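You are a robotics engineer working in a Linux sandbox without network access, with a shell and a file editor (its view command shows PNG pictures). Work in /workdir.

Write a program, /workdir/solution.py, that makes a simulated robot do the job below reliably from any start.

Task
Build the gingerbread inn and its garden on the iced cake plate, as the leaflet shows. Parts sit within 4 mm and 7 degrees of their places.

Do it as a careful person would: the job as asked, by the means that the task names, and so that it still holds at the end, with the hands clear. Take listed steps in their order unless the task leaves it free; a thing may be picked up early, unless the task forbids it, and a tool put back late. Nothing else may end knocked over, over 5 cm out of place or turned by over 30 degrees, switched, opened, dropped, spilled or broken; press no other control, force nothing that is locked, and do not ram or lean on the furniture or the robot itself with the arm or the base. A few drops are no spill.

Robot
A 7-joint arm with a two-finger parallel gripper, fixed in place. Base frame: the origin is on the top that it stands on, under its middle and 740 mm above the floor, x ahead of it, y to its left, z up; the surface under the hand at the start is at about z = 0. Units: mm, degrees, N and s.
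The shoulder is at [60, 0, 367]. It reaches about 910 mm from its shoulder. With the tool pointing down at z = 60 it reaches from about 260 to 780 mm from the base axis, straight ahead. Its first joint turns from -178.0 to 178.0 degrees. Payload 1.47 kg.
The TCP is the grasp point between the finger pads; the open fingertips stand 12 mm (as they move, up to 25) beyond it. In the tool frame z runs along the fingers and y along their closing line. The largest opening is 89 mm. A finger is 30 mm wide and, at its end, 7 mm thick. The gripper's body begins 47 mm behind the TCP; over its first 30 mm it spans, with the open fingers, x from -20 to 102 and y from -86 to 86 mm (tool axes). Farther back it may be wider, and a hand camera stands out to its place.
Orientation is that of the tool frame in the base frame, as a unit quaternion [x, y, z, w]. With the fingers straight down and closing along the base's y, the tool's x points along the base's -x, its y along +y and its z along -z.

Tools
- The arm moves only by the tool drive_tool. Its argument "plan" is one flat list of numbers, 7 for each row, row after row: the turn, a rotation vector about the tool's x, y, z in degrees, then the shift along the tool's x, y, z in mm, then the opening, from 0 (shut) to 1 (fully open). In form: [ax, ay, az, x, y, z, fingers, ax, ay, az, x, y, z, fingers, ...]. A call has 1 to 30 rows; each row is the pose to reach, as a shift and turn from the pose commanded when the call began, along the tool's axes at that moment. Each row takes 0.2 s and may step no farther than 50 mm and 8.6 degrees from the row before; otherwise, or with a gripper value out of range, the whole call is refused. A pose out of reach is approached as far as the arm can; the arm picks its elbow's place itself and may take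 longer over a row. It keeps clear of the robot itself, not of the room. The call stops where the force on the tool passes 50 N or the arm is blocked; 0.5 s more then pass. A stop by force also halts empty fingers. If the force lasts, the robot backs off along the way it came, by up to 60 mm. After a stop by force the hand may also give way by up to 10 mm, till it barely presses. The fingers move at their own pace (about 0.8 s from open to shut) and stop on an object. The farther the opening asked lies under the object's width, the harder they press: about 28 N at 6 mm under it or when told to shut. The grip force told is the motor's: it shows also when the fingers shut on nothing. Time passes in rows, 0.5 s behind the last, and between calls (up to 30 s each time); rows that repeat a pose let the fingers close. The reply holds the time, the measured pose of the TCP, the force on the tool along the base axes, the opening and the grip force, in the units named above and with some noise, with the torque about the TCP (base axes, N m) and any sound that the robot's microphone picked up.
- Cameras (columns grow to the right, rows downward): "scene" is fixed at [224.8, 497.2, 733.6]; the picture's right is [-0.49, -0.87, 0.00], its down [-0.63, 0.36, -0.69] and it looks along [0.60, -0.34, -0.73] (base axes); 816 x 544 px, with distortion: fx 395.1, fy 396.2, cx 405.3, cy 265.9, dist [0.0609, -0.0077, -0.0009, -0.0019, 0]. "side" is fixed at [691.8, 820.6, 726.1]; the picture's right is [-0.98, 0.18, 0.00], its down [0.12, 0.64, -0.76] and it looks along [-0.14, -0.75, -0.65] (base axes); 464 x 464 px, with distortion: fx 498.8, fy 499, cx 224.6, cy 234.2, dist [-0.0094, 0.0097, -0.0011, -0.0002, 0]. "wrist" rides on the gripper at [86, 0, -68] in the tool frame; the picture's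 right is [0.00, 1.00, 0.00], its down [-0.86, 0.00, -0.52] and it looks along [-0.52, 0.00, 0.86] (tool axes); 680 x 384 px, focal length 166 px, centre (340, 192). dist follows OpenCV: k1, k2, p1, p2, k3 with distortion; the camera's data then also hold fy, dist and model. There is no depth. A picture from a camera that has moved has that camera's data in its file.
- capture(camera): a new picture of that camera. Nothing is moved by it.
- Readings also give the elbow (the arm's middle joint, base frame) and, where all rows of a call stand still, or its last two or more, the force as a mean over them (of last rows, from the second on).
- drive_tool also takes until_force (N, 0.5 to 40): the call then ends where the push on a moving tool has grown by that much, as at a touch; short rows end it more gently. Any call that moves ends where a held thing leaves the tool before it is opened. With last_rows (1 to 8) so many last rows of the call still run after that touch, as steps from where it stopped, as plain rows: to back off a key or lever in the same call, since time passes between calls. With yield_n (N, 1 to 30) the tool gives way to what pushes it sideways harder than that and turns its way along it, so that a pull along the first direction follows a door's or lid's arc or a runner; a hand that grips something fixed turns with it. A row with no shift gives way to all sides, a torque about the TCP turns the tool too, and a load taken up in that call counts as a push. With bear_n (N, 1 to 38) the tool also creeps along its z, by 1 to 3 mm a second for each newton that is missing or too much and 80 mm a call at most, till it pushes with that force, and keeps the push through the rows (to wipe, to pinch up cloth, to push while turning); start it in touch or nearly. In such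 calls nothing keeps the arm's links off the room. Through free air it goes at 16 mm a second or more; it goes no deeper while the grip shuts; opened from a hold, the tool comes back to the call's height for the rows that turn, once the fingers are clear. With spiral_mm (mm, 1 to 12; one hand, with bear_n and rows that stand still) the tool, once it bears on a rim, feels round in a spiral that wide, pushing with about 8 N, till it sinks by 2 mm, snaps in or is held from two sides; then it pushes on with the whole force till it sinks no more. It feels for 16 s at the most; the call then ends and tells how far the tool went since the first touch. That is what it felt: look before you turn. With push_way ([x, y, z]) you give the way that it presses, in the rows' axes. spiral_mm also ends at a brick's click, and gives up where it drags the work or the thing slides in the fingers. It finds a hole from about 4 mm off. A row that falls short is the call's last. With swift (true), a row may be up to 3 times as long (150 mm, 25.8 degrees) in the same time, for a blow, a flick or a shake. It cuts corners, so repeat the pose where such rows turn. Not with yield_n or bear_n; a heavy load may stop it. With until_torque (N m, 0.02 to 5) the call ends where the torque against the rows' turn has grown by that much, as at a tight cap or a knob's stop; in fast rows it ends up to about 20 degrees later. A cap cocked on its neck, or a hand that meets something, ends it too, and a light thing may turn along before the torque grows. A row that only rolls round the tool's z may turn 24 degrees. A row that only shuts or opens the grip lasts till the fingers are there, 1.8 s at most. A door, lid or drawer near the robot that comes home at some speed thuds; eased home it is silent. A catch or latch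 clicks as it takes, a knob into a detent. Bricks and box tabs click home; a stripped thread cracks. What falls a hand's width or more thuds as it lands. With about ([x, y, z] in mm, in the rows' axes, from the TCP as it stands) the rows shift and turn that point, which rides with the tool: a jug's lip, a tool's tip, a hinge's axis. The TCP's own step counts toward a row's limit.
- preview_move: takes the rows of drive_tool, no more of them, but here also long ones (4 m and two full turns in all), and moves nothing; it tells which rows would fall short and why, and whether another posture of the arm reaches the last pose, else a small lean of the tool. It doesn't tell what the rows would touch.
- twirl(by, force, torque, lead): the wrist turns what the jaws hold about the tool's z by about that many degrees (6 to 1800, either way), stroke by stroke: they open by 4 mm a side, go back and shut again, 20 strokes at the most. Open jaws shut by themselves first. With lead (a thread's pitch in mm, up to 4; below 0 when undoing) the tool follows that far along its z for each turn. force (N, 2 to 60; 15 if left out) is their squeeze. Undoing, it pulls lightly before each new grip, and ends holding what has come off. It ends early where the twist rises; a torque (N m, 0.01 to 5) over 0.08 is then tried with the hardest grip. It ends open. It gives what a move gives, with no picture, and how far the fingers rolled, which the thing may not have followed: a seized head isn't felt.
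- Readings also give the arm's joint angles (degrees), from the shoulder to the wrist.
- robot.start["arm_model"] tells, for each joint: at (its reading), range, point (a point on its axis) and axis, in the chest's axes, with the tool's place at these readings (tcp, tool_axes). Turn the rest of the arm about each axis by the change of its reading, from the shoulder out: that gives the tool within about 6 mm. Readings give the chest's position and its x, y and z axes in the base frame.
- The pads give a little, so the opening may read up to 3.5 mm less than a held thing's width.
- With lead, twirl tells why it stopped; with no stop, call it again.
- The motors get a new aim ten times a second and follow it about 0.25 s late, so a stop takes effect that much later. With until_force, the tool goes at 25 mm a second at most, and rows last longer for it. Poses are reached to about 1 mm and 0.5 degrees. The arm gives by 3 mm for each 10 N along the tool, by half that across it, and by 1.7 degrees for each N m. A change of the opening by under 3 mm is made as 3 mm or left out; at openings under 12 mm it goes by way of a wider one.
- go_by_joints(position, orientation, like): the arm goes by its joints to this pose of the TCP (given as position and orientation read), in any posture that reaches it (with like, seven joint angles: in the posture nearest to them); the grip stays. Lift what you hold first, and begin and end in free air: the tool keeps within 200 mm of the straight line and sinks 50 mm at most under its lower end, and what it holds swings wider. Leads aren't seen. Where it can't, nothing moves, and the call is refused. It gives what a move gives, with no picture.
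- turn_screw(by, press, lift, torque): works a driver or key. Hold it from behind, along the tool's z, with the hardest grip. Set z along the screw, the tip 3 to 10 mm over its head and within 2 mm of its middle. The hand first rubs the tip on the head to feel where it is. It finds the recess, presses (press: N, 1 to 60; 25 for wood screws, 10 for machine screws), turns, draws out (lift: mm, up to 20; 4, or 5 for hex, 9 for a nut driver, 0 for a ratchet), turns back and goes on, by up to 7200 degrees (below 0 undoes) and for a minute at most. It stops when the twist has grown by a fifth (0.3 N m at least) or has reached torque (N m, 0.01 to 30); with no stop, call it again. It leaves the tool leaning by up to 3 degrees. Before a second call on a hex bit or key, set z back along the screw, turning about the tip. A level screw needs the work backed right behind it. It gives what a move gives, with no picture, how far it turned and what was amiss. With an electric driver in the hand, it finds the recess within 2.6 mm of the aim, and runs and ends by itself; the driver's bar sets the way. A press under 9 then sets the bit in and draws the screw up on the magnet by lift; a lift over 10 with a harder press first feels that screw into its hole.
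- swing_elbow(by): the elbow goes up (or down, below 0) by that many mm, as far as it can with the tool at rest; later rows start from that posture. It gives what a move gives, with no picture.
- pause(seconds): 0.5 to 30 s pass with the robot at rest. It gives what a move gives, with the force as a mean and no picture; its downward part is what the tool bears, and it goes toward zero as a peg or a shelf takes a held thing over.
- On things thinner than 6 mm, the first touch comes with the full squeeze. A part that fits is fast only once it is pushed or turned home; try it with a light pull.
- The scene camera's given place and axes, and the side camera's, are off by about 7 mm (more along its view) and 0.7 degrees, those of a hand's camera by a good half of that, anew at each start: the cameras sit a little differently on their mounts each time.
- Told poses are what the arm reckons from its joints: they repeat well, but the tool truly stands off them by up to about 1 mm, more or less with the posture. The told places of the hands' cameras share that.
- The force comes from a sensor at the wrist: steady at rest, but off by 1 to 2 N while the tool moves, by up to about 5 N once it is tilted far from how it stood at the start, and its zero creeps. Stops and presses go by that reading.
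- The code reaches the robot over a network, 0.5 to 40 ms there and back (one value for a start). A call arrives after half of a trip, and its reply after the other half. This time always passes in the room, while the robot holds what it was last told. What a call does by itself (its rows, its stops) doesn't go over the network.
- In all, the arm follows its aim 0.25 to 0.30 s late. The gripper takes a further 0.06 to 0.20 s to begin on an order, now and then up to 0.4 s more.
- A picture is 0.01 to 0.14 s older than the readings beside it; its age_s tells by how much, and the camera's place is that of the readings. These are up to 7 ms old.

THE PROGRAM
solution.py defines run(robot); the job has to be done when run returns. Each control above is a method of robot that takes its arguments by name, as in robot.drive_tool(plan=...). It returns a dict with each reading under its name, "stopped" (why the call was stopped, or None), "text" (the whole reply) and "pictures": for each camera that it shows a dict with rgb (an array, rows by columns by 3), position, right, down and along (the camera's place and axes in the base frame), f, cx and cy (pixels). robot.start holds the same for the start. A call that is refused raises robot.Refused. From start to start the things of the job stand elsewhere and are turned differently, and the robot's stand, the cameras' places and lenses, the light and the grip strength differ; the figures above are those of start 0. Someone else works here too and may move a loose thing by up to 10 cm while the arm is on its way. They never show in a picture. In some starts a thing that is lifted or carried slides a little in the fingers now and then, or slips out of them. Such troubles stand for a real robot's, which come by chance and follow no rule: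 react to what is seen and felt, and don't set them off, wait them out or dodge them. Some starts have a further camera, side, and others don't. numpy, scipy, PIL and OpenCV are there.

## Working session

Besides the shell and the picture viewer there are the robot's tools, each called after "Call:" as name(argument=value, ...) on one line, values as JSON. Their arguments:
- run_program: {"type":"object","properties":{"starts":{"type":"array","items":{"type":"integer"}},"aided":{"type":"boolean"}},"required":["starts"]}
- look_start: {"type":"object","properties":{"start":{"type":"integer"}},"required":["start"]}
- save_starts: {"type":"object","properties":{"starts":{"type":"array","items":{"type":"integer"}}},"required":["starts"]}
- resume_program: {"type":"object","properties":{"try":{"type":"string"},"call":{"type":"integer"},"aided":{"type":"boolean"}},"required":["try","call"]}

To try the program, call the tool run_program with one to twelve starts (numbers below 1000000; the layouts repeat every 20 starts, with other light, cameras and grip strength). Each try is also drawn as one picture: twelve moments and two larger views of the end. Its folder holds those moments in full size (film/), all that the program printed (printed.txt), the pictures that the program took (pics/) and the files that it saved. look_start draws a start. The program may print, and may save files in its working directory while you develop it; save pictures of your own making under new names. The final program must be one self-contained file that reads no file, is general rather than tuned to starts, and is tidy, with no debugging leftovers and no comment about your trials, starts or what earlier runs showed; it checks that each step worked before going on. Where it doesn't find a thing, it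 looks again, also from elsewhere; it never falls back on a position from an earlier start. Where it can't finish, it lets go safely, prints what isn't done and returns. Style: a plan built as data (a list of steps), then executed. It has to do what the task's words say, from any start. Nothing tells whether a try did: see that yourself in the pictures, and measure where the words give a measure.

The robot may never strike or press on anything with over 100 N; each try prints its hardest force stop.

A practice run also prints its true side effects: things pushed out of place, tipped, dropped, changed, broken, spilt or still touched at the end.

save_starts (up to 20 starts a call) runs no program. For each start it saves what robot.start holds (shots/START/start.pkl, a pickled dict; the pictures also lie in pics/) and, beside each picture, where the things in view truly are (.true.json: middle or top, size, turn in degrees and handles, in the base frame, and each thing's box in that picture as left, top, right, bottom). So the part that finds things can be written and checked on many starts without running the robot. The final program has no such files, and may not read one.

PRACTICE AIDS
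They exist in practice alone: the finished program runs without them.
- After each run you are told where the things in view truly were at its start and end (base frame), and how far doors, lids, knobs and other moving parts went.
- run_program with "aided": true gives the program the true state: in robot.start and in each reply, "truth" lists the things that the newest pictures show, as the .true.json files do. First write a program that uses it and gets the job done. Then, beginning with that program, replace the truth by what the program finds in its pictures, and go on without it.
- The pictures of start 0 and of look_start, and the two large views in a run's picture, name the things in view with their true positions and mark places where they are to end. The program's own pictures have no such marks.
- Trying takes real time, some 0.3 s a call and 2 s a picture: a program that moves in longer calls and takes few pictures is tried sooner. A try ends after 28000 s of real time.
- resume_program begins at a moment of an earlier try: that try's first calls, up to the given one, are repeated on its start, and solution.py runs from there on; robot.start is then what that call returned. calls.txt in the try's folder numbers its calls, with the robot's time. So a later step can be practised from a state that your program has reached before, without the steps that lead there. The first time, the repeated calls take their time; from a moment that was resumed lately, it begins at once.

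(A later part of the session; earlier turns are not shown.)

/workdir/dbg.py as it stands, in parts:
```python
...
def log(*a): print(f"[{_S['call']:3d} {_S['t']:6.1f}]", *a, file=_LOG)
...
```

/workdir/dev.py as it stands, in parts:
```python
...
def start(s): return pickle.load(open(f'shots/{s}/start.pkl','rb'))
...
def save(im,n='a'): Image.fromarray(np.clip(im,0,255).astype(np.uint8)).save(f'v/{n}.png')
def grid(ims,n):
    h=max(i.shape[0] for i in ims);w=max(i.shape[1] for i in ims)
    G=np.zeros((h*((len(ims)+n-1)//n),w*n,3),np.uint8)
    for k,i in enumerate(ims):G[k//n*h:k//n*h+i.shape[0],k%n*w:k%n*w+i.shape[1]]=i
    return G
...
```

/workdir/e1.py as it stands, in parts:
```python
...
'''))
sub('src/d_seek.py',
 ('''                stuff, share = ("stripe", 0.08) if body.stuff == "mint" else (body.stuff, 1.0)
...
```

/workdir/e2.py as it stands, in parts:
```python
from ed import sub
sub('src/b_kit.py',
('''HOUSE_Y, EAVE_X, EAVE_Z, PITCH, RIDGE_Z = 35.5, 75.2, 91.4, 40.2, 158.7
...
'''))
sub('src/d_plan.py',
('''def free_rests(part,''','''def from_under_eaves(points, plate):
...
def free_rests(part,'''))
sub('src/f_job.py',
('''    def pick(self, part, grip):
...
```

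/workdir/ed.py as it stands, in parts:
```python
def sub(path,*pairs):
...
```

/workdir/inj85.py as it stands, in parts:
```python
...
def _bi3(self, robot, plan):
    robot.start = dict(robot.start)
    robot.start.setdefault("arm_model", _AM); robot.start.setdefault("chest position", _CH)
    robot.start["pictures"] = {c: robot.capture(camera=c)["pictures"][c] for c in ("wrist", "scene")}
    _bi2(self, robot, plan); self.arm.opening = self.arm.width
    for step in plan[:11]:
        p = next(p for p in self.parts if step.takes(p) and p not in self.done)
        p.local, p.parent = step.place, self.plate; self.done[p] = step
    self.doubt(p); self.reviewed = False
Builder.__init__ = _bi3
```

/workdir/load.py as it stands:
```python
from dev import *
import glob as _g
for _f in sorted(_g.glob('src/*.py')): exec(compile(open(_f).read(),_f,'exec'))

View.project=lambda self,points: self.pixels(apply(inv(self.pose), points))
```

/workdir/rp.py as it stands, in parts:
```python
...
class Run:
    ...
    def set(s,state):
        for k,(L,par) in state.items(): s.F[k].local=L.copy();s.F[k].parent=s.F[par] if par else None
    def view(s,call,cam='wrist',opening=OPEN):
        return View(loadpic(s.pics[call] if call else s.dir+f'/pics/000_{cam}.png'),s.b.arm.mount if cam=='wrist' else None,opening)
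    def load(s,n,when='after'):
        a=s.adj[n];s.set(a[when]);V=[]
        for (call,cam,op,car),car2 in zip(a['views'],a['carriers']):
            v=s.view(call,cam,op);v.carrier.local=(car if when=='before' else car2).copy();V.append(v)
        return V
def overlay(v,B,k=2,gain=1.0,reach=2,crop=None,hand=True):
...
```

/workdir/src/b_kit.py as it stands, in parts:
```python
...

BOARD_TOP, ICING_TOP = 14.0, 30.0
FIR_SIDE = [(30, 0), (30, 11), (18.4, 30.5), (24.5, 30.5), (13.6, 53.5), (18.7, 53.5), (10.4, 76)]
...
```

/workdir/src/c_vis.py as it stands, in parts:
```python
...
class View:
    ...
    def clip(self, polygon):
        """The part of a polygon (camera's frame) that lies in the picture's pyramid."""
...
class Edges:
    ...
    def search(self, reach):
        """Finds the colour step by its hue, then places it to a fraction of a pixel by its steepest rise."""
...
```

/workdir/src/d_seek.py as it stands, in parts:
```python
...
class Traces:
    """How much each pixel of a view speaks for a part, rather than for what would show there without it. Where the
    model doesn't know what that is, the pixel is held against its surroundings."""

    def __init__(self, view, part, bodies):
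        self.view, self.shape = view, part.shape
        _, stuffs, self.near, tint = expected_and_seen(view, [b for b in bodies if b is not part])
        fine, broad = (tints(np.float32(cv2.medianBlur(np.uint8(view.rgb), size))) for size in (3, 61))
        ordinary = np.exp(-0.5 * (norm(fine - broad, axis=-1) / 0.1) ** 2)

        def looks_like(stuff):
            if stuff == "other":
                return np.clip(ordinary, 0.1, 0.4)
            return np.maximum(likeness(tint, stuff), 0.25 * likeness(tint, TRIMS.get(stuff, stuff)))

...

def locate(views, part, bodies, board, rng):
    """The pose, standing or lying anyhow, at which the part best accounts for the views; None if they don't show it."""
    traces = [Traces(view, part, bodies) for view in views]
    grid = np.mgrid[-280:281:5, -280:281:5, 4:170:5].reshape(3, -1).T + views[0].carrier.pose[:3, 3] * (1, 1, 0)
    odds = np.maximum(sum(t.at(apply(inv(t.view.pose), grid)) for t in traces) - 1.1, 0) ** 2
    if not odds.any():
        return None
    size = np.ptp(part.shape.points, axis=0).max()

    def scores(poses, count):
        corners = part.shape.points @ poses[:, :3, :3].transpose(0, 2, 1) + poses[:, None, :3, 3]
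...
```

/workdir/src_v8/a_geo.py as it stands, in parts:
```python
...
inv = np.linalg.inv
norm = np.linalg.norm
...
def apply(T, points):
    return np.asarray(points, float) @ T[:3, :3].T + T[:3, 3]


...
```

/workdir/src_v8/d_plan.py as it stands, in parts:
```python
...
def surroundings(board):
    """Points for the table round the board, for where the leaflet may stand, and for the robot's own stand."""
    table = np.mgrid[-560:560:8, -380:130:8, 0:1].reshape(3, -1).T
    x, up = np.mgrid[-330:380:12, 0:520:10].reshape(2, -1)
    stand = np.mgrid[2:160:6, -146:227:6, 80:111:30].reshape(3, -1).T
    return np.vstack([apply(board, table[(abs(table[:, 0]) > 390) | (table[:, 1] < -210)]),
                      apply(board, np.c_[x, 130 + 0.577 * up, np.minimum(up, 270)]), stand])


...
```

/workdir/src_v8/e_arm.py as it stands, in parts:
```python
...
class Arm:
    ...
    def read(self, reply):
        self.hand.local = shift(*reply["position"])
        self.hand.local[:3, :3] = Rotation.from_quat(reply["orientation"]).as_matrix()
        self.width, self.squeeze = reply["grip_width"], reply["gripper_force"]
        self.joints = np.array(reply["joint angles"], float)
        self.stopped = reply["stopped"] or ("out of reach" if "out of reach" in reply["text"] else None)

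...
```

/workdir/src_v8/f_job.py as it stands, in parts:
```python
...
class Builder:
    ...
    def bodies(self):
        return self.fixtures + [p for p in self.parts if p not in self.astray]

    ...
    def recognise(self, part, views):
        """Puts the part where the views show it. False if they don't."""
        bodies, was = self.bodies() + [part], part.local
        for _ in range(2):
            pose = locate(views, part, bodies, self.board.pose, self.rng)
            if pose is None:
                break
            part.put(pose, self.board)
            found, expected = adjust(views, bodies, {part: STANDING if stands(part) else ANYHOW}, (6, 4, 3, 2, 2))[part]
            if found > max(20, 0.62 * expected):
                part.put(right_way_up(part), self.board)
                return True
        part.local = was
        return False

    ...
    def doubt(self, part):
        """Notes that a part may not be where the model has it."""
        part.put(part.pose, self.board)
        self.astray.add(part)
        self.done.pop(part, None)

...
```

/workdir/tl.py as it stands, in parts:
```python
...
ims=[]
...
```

```bash
cd /workdir && cat rgr.out
```

```text
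321 274 277
022_start3 527 ridge#15 [134.3  51.   37.7] None
022_start4 379 ridge#15 [ -84.6 -142.4   33.4] None
022_start6 310 orange gumdrop#17 [ -91.7 -182.    24.5] None
024_start53 389 pointed fir#8 None [188.  106.4  31.4]
024_start53 395 pointed fir#8 None [187.7 106.5  32. ]
032_start86 126 orange gumdrop#17 None [ -24.7 -247.2   11. ]
032_start86 132 orange gumdrop#17 None [ -24.2 -246.5   11. ]
032_start86 146 orange gumdrop#17 None [ -24.3 -242.6   14.3]
032_start86 159 orange gumdrop#17 None [ -22.6 -244.2    7.9]
```

```bash
cd /workdir && export OMP_NUM_THREADS=1 && cat > rgs.py <<'E'
from rp import *
import re,sys
for _f in sorted(glob.glob(sys.argv[1]+'/*.py')): exec(compile(open(_f).read(),_f,'exec'),vars(sys.modules['rp']))
import rp
np.set_printoptions(precision=0,suppress=True)
_l=rp.locate
def loc(v,p,B,board,rng):
    T=_l(v,p,B,board,rng);print('' if T is None else apply(inv(board)@T,p.middle),end='');return T
rp.locate=loc
for d,C in (('022_start3',527),('022_start4',379),('022_start6',310),('024_start53',389)):
    R=rp.Run(d);b=R.b;astray=set()
    for l in open(R.dir+'/log.txt'):
        m=re.match(r'\[ *(\d+) .*?\] *(.*)',l)
        if not m: continue
        c,t=int(m[1]),m[2].strip();name=re.search(r' (.*?#\d+)',t)
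        if t.startswith('fit'): last=int(t.split()[0][3:])
        if t.startswith('doubt'): astray.add(name[1])
        if t.startswith('FOUND'): astray.discard(name[1])
        if t.startswith('recognise') and c==C:
          print(d,name[1],end=' ')
          for seed in range(5):
            R.set(R.adj[last]['after']);b.astray={R.F[k] for k in astray};p=R.F[name[1]];b.rng=np.random.default_rng(seed)
            print('+-'[not b.recognise(p,[R.view(k) for k in [k for k in R.pics if k<=c][-3:]])],end=' ')
          print()
E
python3 rgs.py src_v8 > a.out & python3 rgs.py src > b.out; wait; cat a.out; echo; cat b.out
```

```text
022_start3 ridge#15 [135.  52.  35.]+ [135.  51.  35.]+ [134.  51.  34.]+ [136.  52.  36.]+ [136.  50.  36.][135.  50.  35.]+ 
022_start4 ridge#15 [ -92. -130.   39.]+ [ -74. -130.   53.]+ [ -77. -127.   54.][-113. -128.   25.]+ [ -75. -127.   55.][ -83. -148.   29.]+ [ -88. -151.   24.]+ 
022_start6 orange gumdrop#17 [ -29. -139.   95.][ -28. -139.   98.]- [ -92. -182.   24.]+ [ -92. -182.   24.]+ [ -92. -182.   24.]+ [ -92. -182.   24.]+ 
024_start53 pointed fir#8 [186. 100.  43.][187. 100.  42.]- [187. 100.  42.][186. 100.  42.]- [187. 100.  43.][187.  99.  44.]- [188. 100.  42.][186.  99.  44.]- [187. 100.  43.][187. 100.  42.]- 

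022_start3 ridge#15 [230. 155.  46.][235. 155.  44.]- [242. 148. 115.][228. 154.  46.]- [236. 148. 118.][231. 154.  44.]- [245. 148. 122.][234. 155.  44.]- [228. 155.  44.][230. 156.  39.]- 
022_start4 ridge#15 [ 16. 153. 144.][-25.  82. 157.]- [-26.  81. 155.][ 23. 153. 142.]- [-24.  79. 156.][-22.  80. 161.]- [ 24. 159. 120.][-25.  79. 157.]- [-22.  78. 162.][ 40. 152. 136.]- 
022_start6 orange gumdrop#17 [ -22. -156.   57.][ -20. -152.   58.]- [ -20. -152.   58.][ -25. -141.   97.]- [ -21. -157.   57.][ -24. -142.   98.]- [ -27. -140.   95.][ -41. -126.  100.]- [ -25. -141.   97.][ -26. -141.   96.]- 
024_start53 pointed fir#8 [188. 105.  33.]+ [187. 105.  36.]+ [188. 105.  35.]+ [188. 105.  35.]+ [187. 104.  35.]+ 
```

```bash
cd /workdir && export OMP_NUM_THREADS=1 && python3 - <<'E'
from ed import sub
sub('src/d_seek.py',
('''    """How much each pixel of a view speaks for a part, rather than for what would show there without it. Where the
    model doesn't know what that is, the pixel is held against its surroundings."""

    def __init__(self, view, part, bodies):
''','''    """How much each pixel of a view speaks for a part, rather than for what would show there without it. Where the
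    model doesn't know what that is, a pixel counts little, unless the search is bold and the pixel stands out."""

    def __init__(self, view, part, bodies, bold):
'''),
('return np.clip(ordinary, 0.1, 0.4)','return np.clip(ordinary, 0.1, 0.4) if bold else 0.4'),
('def locate(views, part, bodies, board, rng):','def locate(views, part, bodies, board, rng, bold):'),
('Traces(view, part, bodies) for','Traces(view, part, bodies, bold) for'))
sub('src/f_job.py',
('''        for _ in range(2):
            pose = locate(views, part, bodies, self.board.pose, self.rng)
            if pose is None:
                break
''','''        for bold in (False, False, True):
            pose = locate(views, part, bodies, self.board.pose, self.rng, bold)
            if pose is None:
                continue
'''))
E
cat > rgc.py <<'E'
import pickle,numpy as np
np.set_printoptions(precision=1,suppress=True)
A,B=(pickle.load(open(f'rgr_{s}.pkl','rb')) for s in('src_v8','src'))
print(len(A),sum(a[3] is not None for a in A),sum(a[3] is not None for a in B))
for a,b in zip(A,B):
    if (a[3] is None)!=(b[3] is None) or (a[3] is not None and np.linalg.norm(a[3]-b[3])>2): print(*a,b[3])
E
(python3 rgr.py src 022 023 024 025 032; python3 rgc.py) > rgr.out 2>&1; cat rgr.out
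```

```text
321 274 282
022_start6 335 ridge#15 None [-156.1  176.5   59. ]
024_start53 389 pointed fir#8 None [187.9 106.4  31.6]
024_start53 395 pointed fir#8 None [187.5 106.5  32.3]
024_start56 372 pointed fir#9 None [-280.7   42.5   60. ]
032_start86 126 orange gumdrop#17 None [ -24.7 -247.2   11. ]
032_start86 132 orange gumdrop#17 None [ -24.2 -246.5   11. ]
032_start86 146 orange gumdrop#17 None [ -24.3 -242.6   14.3]
032_start86 159 orange gumdrop#17 None [ -22.6 -244.2    7.9]
```

```bash
cd /workdir && export OMP_NUM_THREADS=1 && grep "FOUND\|MISSED" runs/024_start56/log.txt runs/024_start53/log.txt runs/022_start6/log.txt | cut -c1-140
```

```text
runs/024_start56/log.txt:[ 36   97.3] FOUND wall#0 [-216.7 -135.    44. ] up [0.0, -0.0, 1.0]
runs/024_start56/log.txt:[ 66  173.4] FOUND wall#1 [-280.3 -108.2   43.6] up [0.0, -0.18, 0.98]
runs/024_start56/log.txt:[ 95  257.2] FOUND wall#1 [-279.2 -113.5   44. ] up [0.0, -0.0, 1.0]
runs/024_start56/log.txt:[137  357.9] FOUND wall#1 [-280.2 -113.7   44. ] up [0.0, -0.0, 1.0]
runs/024_start56/log.txt:[304  688.4] FOUND pointed fir#8 [282.7  57.7  22.6] up [-0.22, 0.97, -0.09]
runs/024_start56/log.txt:[341  777.4] FOUND pointed fir#9 [327.8  92.   63.7] up [-0.15, -0.0, 0.99]
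runs/024_start56/log.txt:[378  875.1] FOUND pointed fir#9 [-280.3   42.2   60. ] up [0.0, -0.0, 1.0]
runs/024_start56/log.txt:[473 1009.3] FOUND pointed fir#8 [338.7 -80.8  17.2] up [0.01, -1.0, 0.0]
runs/024_start56/log.txt:[551 1128.9] FOUND pointed fir#8 [-212.8 -184.6   17.1] up [0.0, -1.0, -0.0]
runs/024_start56/log.txt:[636 1266.4] FOUND pointed fir#8 [ 205.5 -173.5   17.5] up [0.0, 1.0, -0.0]
runs/024_start56/log.txt:[753 1437.0] FOUND pointed fir#8 [ 326.1 -100.3   17.1] up [-0.0, 1.0, -0.01]
runs/024_start56/log.txt:[875 1609.2] FOUND pointed fir#8 [-204.1   71.6   17.4] up [-0.01, 1.0, -0.0]
runs/024_start56/log.txt:[892 1652.7] FOUND pointed fir#8 [-204.2   71.7   17.6] up [0.0, 1.0, -0.01]
runs/024_start56/log.txt:[915 1719.1] FOUND pointed fir#8 [-204.2   71.5   17.7] up [-0.0, 1.0, -0.01]
runs/024_start56/log.txt:[939 1784.0] FOUND pointed fir#8 [-204.    71.5   17.4] up [0.01, 1.0, -0.01]
runs/024_start56/log.txt:[963 1849.3] FOUND pointed fir#8 [-204.1   71.6   17.6] up [-0.01, 1.0, -0.01]
runs/024_start56/log.txt:[1004 1940.7] FOUND purple gumdrop#19 [  29.6 -169.9   24.5] up [0.0, -0.0, 1.0]
runs/024_start56/log.txt:[1065 2076.8] FOUND red gumdrop#18 [-92.4 -15.6  36.5] up [-0.84, 0.53, -0.1]
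runs/024_start56/log.txt:[1180 2326.2] FOUND stick#14 [ 102.  -143.7   44. ] up [0.0, -0.0, 1.0]
runs/024_start53/log.txt:[ 52  124.5] FOUND wall#1 [-280.1 -110.6   43.9] up [0.0, -0.18, 0.98]
runs/024_start53/log.txt:[ 82  210.8] FOUND wall#1 [-279.9 -116.3   44. ] up [0.0, 0.0, 1.0]
runs/024_start53/log.txt:[121  300.4] FOUND gable#4 [-227.3    7.3   72.6] up [0.08, -0.6, 0.79]
runs/024_start53/log.txt:[151  386.7] FOUND gable#4 [-279.5   40.7   76.5] up [0.0, 0.0, 1.0]
runs/024_start53/log.txt:[216  521.7] FOUND roof#3 [-279.8  -20.    61.7] up [0.01, 0.19, 0.98]
runs/024_start53/log.txt:[247  607.1] FOUND roof#3 [-279.8  -11.    62. ] up [0.0, 0.0, 1.0]
runs/024_start53/log.txt:[285  691.2] FOUND ridge#15 [168.  -76.5  32.9] up [0.24, -0.0, 0.97]
runs/024_start53/log.txt:[314  773.7] FOUND ridge#15 [ 285.6 -151.9   29.5] up [-0.0, -0.0, 1.0]
runs/024_start53/log.txt:[424 1031.3] FOUND pointed fir#8 [186.6 107.7  32.5] up [-0.32, 0.85, 0.42]
runs/022_start6/log.txt:[ 36   98.8] FOUND wall#0 [-181.4 -107.    44. ] up [0.0, 0.0, 1.0]
runs/022_start6/log.txt:[254  508.6] FOUND orange gumdrop#17 [ -85.6 -163.3   24.5] up [-0.0, -0.0, 1.0]
runs/022_start6/log.txt:[310  700.9] FOUND orange gumdrop#17 [ -91.8 -182.1   24.4] up [-0.0, -0.0, 1.0]
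runs/022_start6/log.txt:[347  812.1] FOUND ridge#15 [-105.2 -165.8   19.7] up [-0.0, -0.01, 1.0]
runs/022_start6/log.txt:[371  873.7] FOUND roof#3 [-15.5 -92.4  47.5] up [0.08, -0.99, 0.07]
runs/022_start6/log.txt:[404  979.4] FOUND ridge#15 [-335.8  -36.    19.1] up [-0.0, -0.0, 1.0]
runs/022_start6/log.txt:[428 1051.1] FOUND ridge#15 [ 284.6 -154.    29.5] up [0.0, -0.0, 1.0]
runs/022_start6/log.txt:[440 1084.3] FOUND ridge#15 [ 284.3 -154.    29.5] up [0.0, 0.0, 1.0]
runs/022_start6/log.txt:[500 1249.9] FOUND purple gumdrop#19 [  29.9 -160.2   24.5] up [0.0, -0.0, 1.0]
runs/022_start6/log.txt:[530 1349.1] FOUND purple gumdrop#19 [  30.9 -169.1   24.5] up [0.0, -0.0, 1.0]
runs/022_start6/log.txt:[542 1380.8] FOUND purple gumdrop#19 [  31.1 -168.9   24.5] up [0.0, -0.0, 1.0]
runs/022_start6/log.txt:[573 1487.2] FOUND purple gumdrop#19 [  29.  -159.8   24.5] up [-0.0, -0.0, 1.0]
runs/022_start6/log.txt:[586 1527.5] FOUND purple gumdrop#19 [  28.9 -159.9   24.5] up [-0.0, -0.0, 1.0]
runs/022_start6/log.txt:[615 1618.6] FOUND purple gumdrop#19 [  30.6 -169.7   24.5] up [-0.0, -0.0, 1.0]
runs/022_start6/log.txt:[627 1650.4] FOUND purple gumdrop#19 [  30.6 -169.9   24.5] up [-0.0, 0.0, 1.0]
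runs/022_start6/log.txt:[657 1747.5] FOUND purple gumdrop#19 [  28.8 -160.1   24.5] up [-0.0, -0.0, 1.0]
runs/022_start6/log.txt:[669 1780.1] FOUND purple gumdrop#19 [  29.  -159.9   24.5] up [-0.0, -0.0, 1.0]
runs/022_start6/log.txt:[699 1874.9] FOUND yellow gumdrop#16 [-135.3 -170.7   24.4] up [-0.0, -0.0, 1.0]
runs/022_start6/log.txt:[729 1972.9] FOUND yellow gumdrop#16 [-135.8 -173.6   24.4] up [-0.0, 0.0, 1.0]
runs/022_start6/log.txt:[743 2015.0] FOUND yellow gumdrop#16 [-136.  -173.6   24.4] up [-0.0, 0.0, 1.0]
runs/022_start6/log.txt:[774 2117.4] FOUND yellow gumdrop#16 [-135.4 -170.5   24.4] up [-0.0, -0.0, 1.0]
runs/022_start6/log.txt:[786 2149.9] FOUND yellow gumdrop#16 [-135.6 -170.6   24.4] up [0.0, 0.0, 1.0]
runs/022_start6/log.txt:[816 2253.0] FOUND yellow gumdrop#16 [-136.2 -172.9   24.4] up [-0.0, -0.0, 1.0]
runs/022_start6/log.txt:[829 2290.3] FOUND yellow gumdrop#16 [-135.9 -172.8   24.4] up [-0.0, -0.0, 1.0]
runs/022_start6/log.txt:[860 2389.4] FOUND yellow gumdrop#16 [-135.2 -171.4   24.4] up [-0.0, -0.0, 1.0]
runs/022_start6/log.txt:[872 2421.4] FOUND yellow gumdrop#16 [-135.  -171.2   24.4] up [-0.0, 0.0, 1.0]
runs/022_start6/log.txt:[894 2499.4] FOUND red gumdrop#18 [ -22.9 -175.9   24.5] up [0.0, 0.0, 1.0]
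runs/022_start6/log.txt:[958 2646.8] FOUND fence#10 [234.4 -63.2  32. ] up [0.0, -0.0, 1.0]
runs/022_start6/log.txt:[990 2738.2] FOUND fence#10 [233.8 -63.3  32. ] up [0.0, -0.0, 1.0]
runs/022_start6/log.txt:[1022 2828.9] FOUND fence#10 [234.  -63.5  32. ] up [0.0, -0.0, 1.0]
runs/022_start6/log.txt:[1056 2931.7] FOUND fence#10 [233.7 -63.2  32. ] up [-0.0, -0.0, 1.0]
runs/022_start6/log.txt:[1083 3009.3] FOUND fence#11 [235.7 -11.1  32. ] up [0.0, -0.0, 1.0]
runs/022_start6/log.txt:[1131 3132.6] FOUND stick#13 [  85.3 -169.7   44. ] up [-0.0, 0.0, 1.0]
runs/022_start6/log.txt:[1163 3220.0] FOUND stick#13 [  84.6 -169.8   44. ] up [-0.0, 0.0, 1.0]
runs/022_start6/log.txt:[1195 3310.7] FOUND stick#13 [  84.6 -169.6   44. ] up [-0.0, 0.0, 1.0]
runs/022_start6/log.txt:[1227 3398.8] FOUND stick#13 [  84.4 -169.1   44. ] up [-0.0, 0.0, 1.0]
runs/022_start6/log.txt:[1260 3493.4] FOUND stick#13 [  84.3 -169.2   44. ] up [-0.0, 0.0, 1.0]
runs/022_start6/log.txt:[1292 3585.1] FOUND stick#13 [  84.4 -169.3   44. ] up [-0.0, 0.0, 1.0]
runs/022_start6/log.txt:[1324 3671.2] FOUND stick#13 [  84.8 -169.5   44. ] up [-0.0, 0.0, 1.0]
runs/022_start6/log.txt:[1357 3768.7] FOUND stick#13 [  84.4 -169.6   44. ] up [-0.0, 0.0, 1.0]
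```

```bash
cd /workdir && export OMP_NUM_THREADS=1 && python3 - <<'E'
from ed import sub
sub('src/b_kit.py',('BOARD_TOP, ICING_TOP = 14.0, 30.0','BOARD_TOP, ICING_TOP, LEAFLET_Y = 14.0, 30.0, 130.0'))
sub('src/d_plan.py',('-380:130:8','-380:LEAFLET_Y:8'),('130 + 0.577 * up','LEAFLET_Y + 0.577 * up'))
sub('src/f_job.py',('''            if found > max(20, 0.62 * expected):''','''            if found > max(20, 0.62 * expected) and apply(part.local, part.middle)[1] < LEAFLET_Y:'''),
('''"""Puts the part where the views show it. False if they don't."""''','''"""Puts the part where the views show it, other than on the leaflet. False if they don't."""'''))
from dev import *
s=start(6);t=open('inj85.py').read()
t='\n_AM = %r\n_CH = %r\n'%(s['arm_model'],s['chest position'])+t[t.index('_bi2 ='):].replace('self.doubt(p); ','')
open('inj86.py','w').write(t)
E
./mk.sh inj86.py; sed -n 405,409p runs/032_start86/calls.txt
```

```text
2018 solution.py
405 943.0 s drive_tool
406 944.4 s drive_tool
407 946.8 s drive_tool
408 946.8 s capture
409 950.8 s drive_tool
```

Call:
resume_program(try="032_start86", call=407, aided=true)

```text
start 86: the program ran to its end; ended at 1729 s after 349 calls; force stops 0; side effects: none; picture: runs/033_start86/film.png
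truly, at the start (base frame, mm): iced cake plate middle [523.0, 28.0, 29.0], turned 40.0 degrees; gingerbread side wall middle [384.0, -241.0, 44.0], turned 40.0 degrees; gingerbread gable middle [249.0, -82.0, 77.0], turned 40.0 degrees; gingerbread roof middle [316.0, -162.0, 62.0], turned 40.0 degrees; split fir biscuit middle [667.0, 205.0, 52.0], turned 40.0 degrees; pointed fir biscuit middle [634.0, 245.0, 60.0], turned 40.0 degrees; gingerbread fence middle [709.0, 172.0, 32.0], turned 40.0 degrees; gingerbread side wall middle [418.0, -280.0, 44.0], turned 40.0 degrees; gingerbread gable middle [283.0, -122.0, 77.0], turned 40.0 degrees; gingerbread roof middle [350.0, -201.0, 62.0], turned 40.0 degrees; split fir biscuit middle [743.0, 270.0, 52.0], turned 40.0 degrees; pointed fir biscuit middle [710.0, 310.0, 60.0], turned 40.0 degrees; gingerbread fence middle [742.0, 133.0, 32.0], turned 40.0 degrees; gingerbread sign middle [794.0, 226.0, 45.0], turned 40.0 degrees; short peppermint stick middle [697.0, -46.0, 44.0], turned 40.0 degrees; short peppermint stick middle [739.0, -10.0, 44.0], turned 40.0 degrees
truly, at the end (base frame, mm): iced cake plate middle [523.0, 28.0, 29.0], turned 40.0 degrees; gingerbread side wall middle [458.0, 20.0, 60.0], turned 130.0 degrees; gingerbread gable middle [529.0, 20.0, 93.0], turned 40.0 degrees; gingerbread roof middle [469.0, 28.0, 126.0], turned -50.0 degrees; split fir biscuit middle [400.0, -16.0, 68.0], turned -50.0 degrees; pointed fir biscuit middle [400.0, -15.0, 76.0], turned 40.0 degrees; gingerbread fence middle [656.0, 16.0, 48.0], turned 40.0 degrees; gingerbread side wall middle [542.0, 90.0, 60.0], turned -50.0 degrees; gingerbread gable middle [471.0, 89.0, 93.0], turned 40.0 degrees; gingerbread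 roof middle [531.0, 81.0, 126.0], turned -50.0 degrees; split fir biscuit middle [586.0, 142.0, 68.0], turned -50.0 degrees; pointed fir biscuit middle [586.0, 142.0, 76.0], turned 40.0 degrees; gingerbread fence middle [513.0, -107.0, 48.0], turned 40.0 degrees; gingerbread sign middle [646.0, 82.0, 61.0], turned 40.0 degrees; short peppermint stick middle [564.0, -63.0, 60.0], turned 41.0 degrees; short peppermint stick middle [606.0, -26.0, 60.0], turned 71.0 degrees
With 11 of 20 parts in place: a part isn't where it was.
With 15 of 20 parts in place: the sign didn't go home.
With 15 of 20 parts in place: the plate isn't where it was.
```

```bash
cd /workdir && grep -v "drive\|SITS\|DETOUR\|recognise\|go_by" runs/033_start86/log.txt | sed 's/  */ /g; s/| view \[[^]]*\]//g' | cut -c1-150 | head -110
```

```text
[ 2 0.0] survey 
[ 4 951.2] fit0 board [ 0. -0. 0.5 4. 3.7 0. ] (230, 347) | plate [-0. -0. 0.4 4.7 3.3 0. ] (142, 192) 0.2s
[ 14 973.1] truth-model: wall#1 [ 5.3 1.5 -0. ] tilt 0/0 yaw -0 ; gable#5 [-2.4 4.3 0.5] tilt 0/0 yaw -0 ; roof#3 [-4.2 -1.6 -1. ] tilt 50/50 yaw -0 ;
[ 14 973.1] fit1 plate [-0. -0. -0.1 -1. 4.2 0. ] (1073, 1174) | mount [ 0.1 0.1 0.3 -4.2 0.2 5.1]       1.6s
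[ 14 973.1] fit2 board [ 0. 0. -0.3 0.2 3.7 -0. ] (1426, 2176) 1.2s
[ 14 973.1] review
[ 20 988.5] fit3 plate [ 0. 0. 0. 0. -0.2 -0. ] (559, 603) | pointed fir#9 [ 0.4 0.1 0.9 -0.4 1.2 -0.1] (31, 44) 0.5s
[ 20 988.5] fit4 plate [ 0. 0. -0. 0. 0. -0.] (560, 605) | pointed fir#8 [ 0. -0.3 -0.9 -0.3 2.3 -1.3] (52, 57) 0.5s
[ 20 988.5] fit5 plate [ 0. 0. 0. -0. -0. -0.] (563, 605) | ridge#15 [ 0.9 -1.3 -0.8 0.5 -0.1 2.5] (204, 227) 0.5s
[ 20 988.5] pick orange gumdrop#17 c2 w18.0 tool[ 0. -0. 0. -0. 0. 30.7] lean 0->0 to [ -0. -0. 120.1 84.6 -57.4 30. ]
[ 23 1000.7] fit6 orange gumdrop#17 [0. 0. 0. 0. 0. 0.] (0, 27) 0.1s
[ 23 1000.7] doubt yellow gumdrop#16
[ 23 1000.7] doubt orange gumdrop#17
[ 23 1000.7] !! TROUBLE in pick a part isn't where it was
[ 23 1000.7] doubt orange gumdrop#17
[ 23 1000.7] search yellow gumdrop#16
[ 29 1014.5] fit7 yellow gumdrop#16 [ 0. -0. -0. 0.2 -0.6 0. ] (52, 52) 0.4s
[ 36 1037.7] fit8 yellow gumdrop#16 [-0. -0. -0.1 0.4 -0.5 0. ] (61, 61) 0.4s
[ 36 1037.7] FOUND yellow gumdrop#16 [-152.3 -124.2 24.5] up [-0.0, -0.0, 1.0]
[ 36 1037.7] search orange gumdrop#17
[ 42 1053.8] fit9 orange gumdrop#17 [ 2.8 3.3 0.4 -0.8 -0. -2. ] (50, 55) 0.5s
[ 48 1071.7] fit10 orange gumdrop#17 [ 0.8 -3.6 0.2 0.7 -0.4 0. ] (71, 86) 0.5s
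[ 48 1071.7] FOUND orange gumdrop#17 [ -25.7 -247.2 9.9] up [-0.07, -0.01, 1.0]
[ 48 1071.7] review
[ 55 1098.1] fit11 plate [ 0. -0. -0. 0.1 0.1 -0. ] (570, 600) | pointed fir#9 [ 0.2 -0.5 1.2 0.2 1.1 -0.1] (39, 48) 0.4s
[ 55 1098.1] fit12 plate [ 0. -0. -0. 0. 0. -0.] (577, 607) | pointed fir#8 [-0.3 -0.4 -1.1 0.2 1.5 -1.4] (44, 47) 0.4s
[ 55 1098.1] fit13 plate [ 0. -0. 0. 0. -0. -0.] (574, 604) | ridge#15 [-0.1 -0.6 -0.3 0.4 0.3 2.1] (191, 214) 0.4s
[ 55 1098.1] stand_up orange gumdrop#17
[ 55 1098.1] pick orange gumdrop#17 c41 w18.0 tool[ 6.5 -9.3 70.2 3.2 9. 29.9] lean 9->11 to [ -0. 0. 0. -80. -170. 14.]
[ 57 1103.9] fit14 orange gumdrop#17 [ 0. -0. 0. -0.1 0.2 0. ] (27, 30) 0.1s
[ 61 1110.5] set_down c41 w18.0 tool[ 6.5 -9.3 70.2 3.2 9. 29.9] lean 9->11 to [ -0. 0. 0. -80. -170. 14.]
[ 64 1126.2] SEAT orange gumdrop 0 0.2 [-0.1 0. ]
[ 66 1129.9] doubt orange gumdrop#17
[ 66 1129.9] search orange gumdrop#17
[ 73 1153.7] fit15 orange gumdrop#17 [-0. -0. 0. -0.2 -0.2 0. ] (71, 71) 0.5s
[ 80 1175.9] fit16 orange gumdrop#17 [ 0. -0. -0.1 -0.4 -0.3 0. ] (77, 77) 0.4s
[ 80 1175.9] FOUND orange gumdrop#17 [ -80.2 -170.4 24.5] up [-0.0, 0.0, 1.0]
[ 80 1175.9] pick orange gumdrop#17 c2 w18.0 tool[ 0. -0. 0. -0. 0. 30.7] lean 0->0 to [ -0. -0. 120.1 84.7 -57.3 30. ]
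[ 82 1184.4] fit17 orange gumdrop#17 [-0. -0. -0. -0.2 -0.2 -0. ] (27, 27) 0.1s
[ 86 1191.2] put gumdrop@[ 85. -57.5] c2 w18.0 tool[ 0. -0. 0. -0. 0. 30.7] lean 0->0 to [ -0. -0. 120.1 84.7 -57.3 30. ]
[ 88 1194.8] fit18 plate [-0. -0. 0. -0. 0.3 0. ] (142, 153) 0.1s
[ 90 1196.8] fit19 plate [ 0. -0. 0. -0.2 -0.1 -0. ] (131, 136) 0.1s
[ 92 1200.8] SEAT orange gumdrop 0 -0.6 [-0.2 -0.2]
[ 95 1204.5] fit20 plate [-0. -0. -0. 0.2 0.2 0. ] (153, 160) | orange gumdrop#17 [-0.1 -0.1 -0. -0.8 0.1 -0.4] (17, 18) 0.1s
[ 95 1204.5] pick purple gumdrop#19 c11 w18.0 tool[ 0. -12. 0. -11.1 0. 30.2] lean 12->12 to [ -0. -0. 105.1 34.7 -56.8 30. ]
[ 97 1210.5] fit21 purple gumdrop#19 [ 0. -0. -0. -0.3 0.9 -0. ] (29, 30) 0.1s
[101 1217.3] put gumdrop@[ 35. -57.5] c11 w18.0 tool[ 0. -12. 0. -11.1 0. 30.2] lean 12->12 to [ -0. -0. 105.1 34.7 -56.8 30. ]
[103 1221.3] fit22 plate [ 0. 0. 0. -0.5 -0.2 -0. ] (158, 163) 0.1s
[105 1223.2] fit23 plate [ 0. 0. 0. -0.1 -0.1 -0. ] (149, 157) 0.1s
[107 1227.2] SEAT purple gumdrop 0 0.7 [-0.4 0.2]
[110 1231.0] fit24 plate [ 0. 0. -0.1 0.2 -0.1 -0. ] (169, 175) | purple gumdrop#19 [-0.1 -0.1 0. -0.7 0.3 -0.6] (15, 18) 0.1s
[110 1231.0] pick yellow gumdrop#16 c11 w18.0 tool[ 0. -12. 0. -11.1 0. 30.2] lean 12->12 to [ -0. -0. 75.1 -35.7 -57.4 30. ]
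[112 1236.1] fit25 yellow gumdrop#16 [ 0. 0. -0. 1. -0.2 0. ] (16, 22) 0.1s
[116 1242.9] put gumdrop@[-35. -57.5] c11 w18.0 tool[ 0. -12. 0. -11.1 0. 30.2] lean 12->12 to [ -0. -0. 75.1 -35.7 -57.4 30. ]
[118 1245.9] fit26 plate [ 0. -0. 0. 0.3 0.2 -0. ] (158, 167) 0.1s
[120 1247.9] fit27 plate [ 0. -0. 0. -0.2 -0.1 -0. ] (162, 176) 0.1s
[122 1252.0] SEAT yellow gumdrop 0 -0.3 [-0.4 0.2]
[125 1255.7] fit28 plate [ 0. -0. -0. -0. -0.1 -0. ] (178, 187) | yellow gumdrop#16 [-0.2 -0.2 -0. -0.8 -0. -0.8] (17, 18) 0.1s
[125 1255.7] pick red gumdrop#18 c2 w18.0 tool[ 0. -0. 0. -0. 0. 30.7] lean 0->0 to [ -0. -0. 60.1 -85.6 -57.5 30. ]
[127 1259.9] fit29 red gumdrop#18 [ 0. 0. 0. 0.4 0.1 -0. ] (21, 27) 0.1s
[131 1266.7] put gumdrop@[-85. -57.5] c2 w18.0 tool[ 0. -0. 0. -0. 0. 30.7] lean 0->0 to [ -0. -0. 60.1 -85.6 -57.5 30. ]
[133 1270.3] fit30 plate [-0. -0. 0. 0.2 -0.5 0. ] (165, 172) 0.1s
[135 1272.3] fit31 plate [ 0. -0. -0. -0.1 0.4 -0. ] (146, 151) 0.1s
[137 1276.1] SEAT red gumdrop 0 -0.1 [0.3 0.3]
[140 1279.8] fit32 plate [-0. -0. 0. -0.1 -0.1 0. ] (166, 177) | red gumdrop#18 [-0. -0.2 -0. -0.9 -0.2 -0.5] (14, 16) 0.1s
[140 1279.8] pick sign#12 c8 w8.0 tool[-28.2 -0. 177.8 -7.5 -0. 59.9] lean 18->18 to [ -0. -0. 0.1 127.3 -39.2 30. ]
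[142 1286.6] fit33 sign#12 [ 0. 0. 0.3 -0.3 1.6 -0. ] (39, 46) 0.1s
[146 1293.9] put sign@[128. -39.5] c8 w8.0 tool[-28.2 -0. 177.8 -7.5 -0. 59.9] lean 18->18 to [ -0. -0. 0.1 127.3 -39.2 30. ]
[148 1297.3] truth-model: sign#12 [-1.5 0.6 -0.2] tilt 0/0 yaw -0
[148 1297.3] fit34 plate [ 0. 0. 0.2 0.8 0.5 -0. ] (66, 73) 0.1s
[150 1299.3] truth-model: sign#12 [-1.6 0.3 -5. ] tilt 1/0 yaw 1
[150 1299.3] fit35 plate [ 0. 0. -0.2 -0.2 -0.1 -0. ] (42, 46) 0.1s
[152 1302.3] SEAT sign 0 5.4 [ 0.3 -0.1]
[156 1309.6] SEAT sign 1 5.5 [0.2 0.7]
[158 1312.3] SEAT sign 2 5.5 [-0.7 -0.8]
[160 1315.1] SEAT sign 3 5.1 [1. 0.3]
[162 1317.8] SEAT sign 4 5.2 [-0.8 0.4]
[162 1317.8] !! TROUBLE in put the sign didn't go home
[162 1317.8] set_down
[165 1330.5] SEAT sign 0 5.7 [ 0.7 -0.4]
[169 1337.7] SEAT sign 1 5.7 [-0.9 1.2]
[171 1340.6] SEAT sign 2 5.4 [-0.9 -1.6]
[173 1343.5] SEAT sign 3 5.5 [3.1 0.8]
[175 1346.3] SEAT sign 4 5.3 [-2.5 0.9]
[177 1349.0] SEAT sign 5 5.7 [ 1.1 -2.2]
[179 1352.1] SEAT sign 6 5.4 [1.4 1.6]
[181 1354.9] SEAT sign 7 5.5 [-2.9 -1.5]
[183 1357.7] SEAT sign 8 5.4 [ 3.4 -1.1]
[185 1360.6] SEAT sign 9 5.9 [-1.5 1. ]
[187 1363.3] SEAT sign 10 5.7 [-0.7 -2. ]
[189 1366.2] SEAT sign 11 5.5 [3.3 1.3]
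[191 1369.0] SEAT sign 12 5.7 [-4.2 0.9]
[193 1371.8] SEAT sign 13 5.7 [0.7 0.5]
[195 1375.4] doubt sign#12
[195 1375.4] search sign#12
[201 1391.0] fit36 sign#12 [-0. 0. -2.1 0.3 0.2 -0. ] (100, 109) 0.4s
[207 1406.9] fit37 sign#12 [ 0. -0. -0.6 -0. -0. -0. ] (130, 154) 0.4s
[207 1406.9] FOUND sign#12 [334. -22.1 44.5] up [0.0, 0.0, 1.0]
[207 1406.9] review
[213 1424.0] fit38 plate [-0. -0. -0.1 -0.1 -0.4 0. ] (658, 685) | red gumdrop#18 [ 0. -0.1 -0. 0.2 -0.7 -1.5] (43, 47) 0.4s
[213 1424.0] fit39 plate [-0. -0. -0. -0. 0. 0.] (656, 684) | yellow gumdrop#16 [ 0.1 -0.3 0. -0.4 0.1 -2. ] (45, 45) 0.4s
[213 1424.0] fit40 plate [-0. -0. -0. -0. 0. 0.] (656, 684) | purple gumdrop#19 [-0.1 -0.1 0. -0.1 0.7 -2. ] (48, 53) 0.4s
[213 1424.0] fit41 plate [-0. -0. -0. -0. 0. 0.] (656, 684) | orange gumdrop#17 [-0.1 0.1 -0. -0.1 0.7 -1.5] (45, 50) 0.4s
[213 1424.0] fit42 plate [-0. -0. 0. 0. -0. 0.] (658, 686) | pointed fir#9 [-0.2 -0.3 1.7 0. 0.9 -0.8] (34, 44) 0.4s
[213 1424.0] fit43 plate [-0. -0. -0. 0. 0. 0.] (661, 688) | pointed fir#8 [ 0.1 -0.1 -1.3 -0.2 1.9 -1.2] (47, 55) 0.4s
[213 1424.0] fit44 plate [-0. -0. 0. -0. -0. 0.] (656, 684) | ridge#15 [-0. -0.5 -0.5 0.4 0.3 2. ] (220, 251) 0.4s
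[213 1424.0] pick sign#12 c8 w8.0 tool[ 0. 18. 0. 7.5 0. 56.9] lean 18->18 to [ 0. -0. -179.9 127.8 -39.3 30. ]
[215 1435.0] fit45 sign#12 [ 0. -0. 0.6 0.2 -0.3 0. ] (45, 45) 0.1s
[219 1442.8] put sign@[128. -39.5] c8 w8.0 tool[ 0. 18. 0. 7.5 0. 56.9] lean 18->18 to [ 0. -0. -179.9 127.8 -39.3 30. ]
[221 1446.2] truth-model: sign#12 [ 0.9 -0.2 -0.3] tilt 0/0 yaw 1
```

```bash
cd /workdir && export OMP_NUM_THREADS=1 && awk '{n=substr($0,2,3)+0} n>=219&&n<=300' runs/033_start86/log.txt | grep -v "drive\|SITS\|DETOUR\|recognise\|go_by\|gumdrop\|fir#\|ridge#" | sed 's/  */ /g; s/| view \[[^]]*\]//g' | cut -c1-150 | head -40; python3 rp.py 033_start86 34 35 46 47
```

```text
[219 1442.8] put sign@[128. -39.5] c8 w8.0 tool[ 0. 18. 0. 7.5 0. 56.9] lean 18->18 to [ 0. -0. -179.9 127.8 -39.3 30. ]
[221 1446.2] truth-model: sign#12 [ 0.9 -0.2 -0.3] tilt 0/0 yaw 1
[221 1446.2] fit46 plate [ 0. 0. 0.1 -0.3 0.3 -0. ] (28, 59) 0.1s
[221 1446.2] !! TROUBLE in put the plate isn't where it was
[221 1446.2] survey 
[223 1450.4] fit47 board [ 0. -0. -0. 5. 8.1 -0. ] (223, 248) | plate [-0. -0. 0.3 3.7 7.5 0. ] (208, 219) 0.2s
[225 1456.4] truth-model: sign#12 [-0.7 -0.3 -3.3] tilt 19/19 yaw 0
[227 1460.5] truth-model: sign#12 [-0. -0.8 -3.3] tilt 23/23 yaw -0
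[229 1464.4] truth-model: sign#12 [ 0.1 0.2 -2.2] tilt 19/18 yaw -0
[231 1468.5] truth-model: sign#12 [-0.5 0.1 -2.6] tilt 38/38 yaw -0
[233 1472.4] truth-model: sign#12 [-0.9 1. -2.3] tilt 18/18 yaw 0
[233 1472.4] fit48 plate [-0. -0. 0. -0.1 0.1 0. ] (1198, 1283) | mount [-0. 0. -0. -0.2 -0.2 0.3]       1.5s
[233 1472.4] fit49 board [ 0. 0. 0.2 -0.8 -0.9 -0. ] (1111, 1579) 1.0s
[233 1472.4] set_down
[236 1490.1] SEAT sign 0 3.1 [ 0.5 -0.1]
[240 1498.5] doubt sign#12
[240 1498.5] search sign#12
[247 1521.2] fit50 sign#12 [ 0. 0. -0.7 0.5 0.1 -0. ] (104, 109) 0.4s
[253 1537.3] fit51 sign#12 [-0. -0. -1.1 0. 0.1 -0. ] (138, 152) 0.4s
[253 1537.3] FOUND sign#12 [335.8 -22.5 44.5] up [0.0, -0.0, 1.0]
[253 1537.3] review
[259 1554.8] pick sign#12 c8 w8.0 tool[ 0. 18. 0. 7.5 0. 59.9] lean 18->18 to [ 0. -0. -179.9 127.5 -39.1 30. ]
[261 1565.4] fit59 sign#12 [ 0. 0. -0.4 0.4 -0.1 -0. ] (40, 40) 0.1s
[265 1572.6] put sign@[128. -39.5] c8 w8.0 tool[ 0. 18. 0. 7.5 0. 59.9] lean 18->18 to [ 0. -0. -179.9 127.5 -39.1 30. ]
[267 1576.2] truth-model: sign#12 [ 0.8 -0.5 0.7] tilt 0/0 yaw -1
[267 1576.2] fit60 plate [ 0. 0. -0. 0.2 0.6 -0. ] (34, 46) 0.1s
[269 1578.2] truth-model: sign#12 [ 1.2 -0.8 0.4] tilt 0/0 yaw -0
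[269 1578.2] fit61 plate [ 0. 0. -0. 0.1 -0. -0. ] (31, 34) 0.1s
[271 1581.6] SEAT sign 0 -0.2 [0.2 0.2]
[274 1585.3] fit62 plate [-0. 0. 0.1 0.2 -0.2 0. ] (102, 111) | sign#12 [ 0. 0.3 0.7 0.1 -0.3 -0.2] (34, 42) 0.1s
[274 1585.3] pick fence#10 c5 w8.0 tool[ 0. -0. 0. -0. 0. 38.6] lean 0->0 to [ 0. -0. -179.9 -94.8 -95.1 30. ]
[276 1588.8] fit63 fence#10 [ 0. 0. 0.4 -0.4 0.5 -0. ] (62, 69) 0.1s
[280 1596.3] put fence@[-95. -95.5] c5 w8.0 tool[ 0. -0. 0. -0. 0. 38.6] lean 0->0 to [ 0. -0. -179.9 -94.8 -95.1 30. ]
[282 1600.8] truth-model: fence#10 [ 1.4 -0.7 -0.2] tilt 0/0 yaw 0
[282 1600.8] fit64 plate [ 0. -0. -0.1 -0.9 -0.6 -0. ] (243, 265) 0.1s
[284 1602.7] truth-model: fence#10 [ 1.5 -1.1 0.5] tilt 0/0 yaw -0
[284 1602.7] fit65 plate [ 0. -0. 0. 0.1 -0.4 -0. ] (232, 265) 0.1s
[286 1606.0] SEAT fence 0 -0.0 [ 0.1 -0.3]
[289 1610.1] fit66 plate [ 0. -0. -0. 0.2 0.3 -0. ] (225, 253) | fence#10 [-0.4 -0.1 -0.3 0.5 0.6 -0.8] (61, 61) 0.1s
[289 1610.1] pick fence#11 c4 w8.0 tool[ 0. -0. 180. 0. -0. 38.6] lean 0->0 to [ -0. -0. 0. 94.4 -95.5 30. ]Traceback (most recent call last):
  File "/workdir/rp.py", line 35, in <module>
    for v in R.load(int(n)): ims.append(overlay(v,R.b.bodies(),crop=(100,0,580,330)))
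             ~~~~~~^^^^^^^^
  File "/workdir/rp.py", line 20, in load
    v=s.view(call,cam,op);v.carrier.local=(car if when=='before' else car2).copy();V.append(v)
  File "/workdir/rp.py", line 16, in view
    return View(loadpic(s.pics[call] if call else s.dir+f'/pics/000_{cam}.png'),s.b.arm.mount if cam=='wrist' else None,opening)
                        ~~~~~~^^^^^^
KeyError: 221
```

View /workdir/v/a.png

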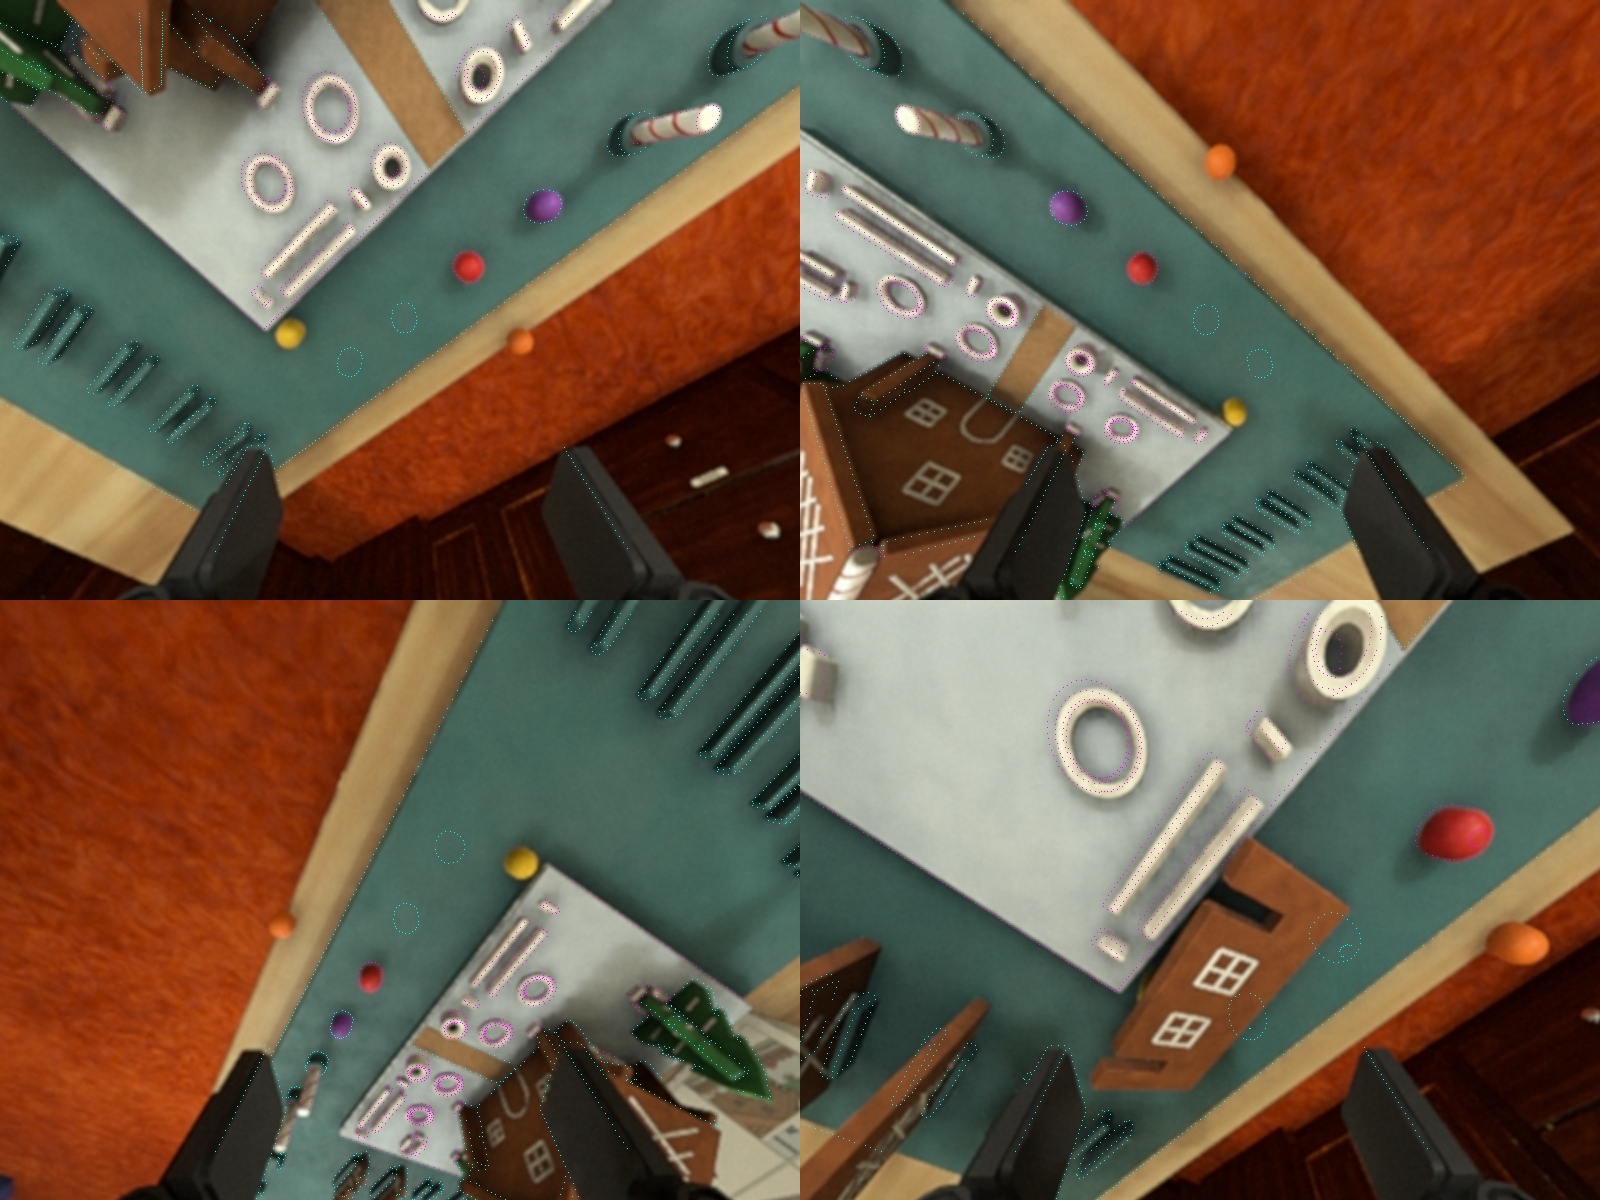

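```bash
cd /workdir && export OMP_NUM_THREADS=1 && ls runs/033_start86/pics | head -4; cat > v33.py <<'E'
from rp import *
R=Run('033_start86');calls=[int(l.split()[0])-407 for l in open(R.dir+'/calls.txt') if 'capture' in l and int(l.split()[0])>407]
pics=[p for p in sorted(glob.glob(R.dir+'/pics/*.png'),key=lambda p:int(os.path.basename(p).split('_')[0])) if not os.path.basename(p).startswith('000')]
print(len(calls),len(pics));R.pics=dict(zip(calls,pics));ims=[]
for n in (34,35,46,60):
    for v in R.load(n): ims.append(overlay(v,R.b.bodies(),crop=(100,0,580,330)))
save(grid(ims,2))
E
python3 v33.py; grep -h -A6 "\] put sign" runs/02[2-5]*/log.txt runs/032*/log.txt | grep -o "fit[0-9]* plate.*([0-9]*, [0-9]*)" | grep -v "|" | grep -o "([0-9]*, [0-9]*)" | tr -d '(),' | awk '{printf "%.2f %d/%d\n",$1/$2,$1,$2}' | sort -n | head -8
```

```text
458_wrist.json
458_wrist.png
459_scene.json
459_scene.png
105 105
0.69 47/68
0.72 41/57
0.81 21/26
0.82 51/62
0.85 56/66
0.86 36/42
0.86 50/58
0.86 54/63
```

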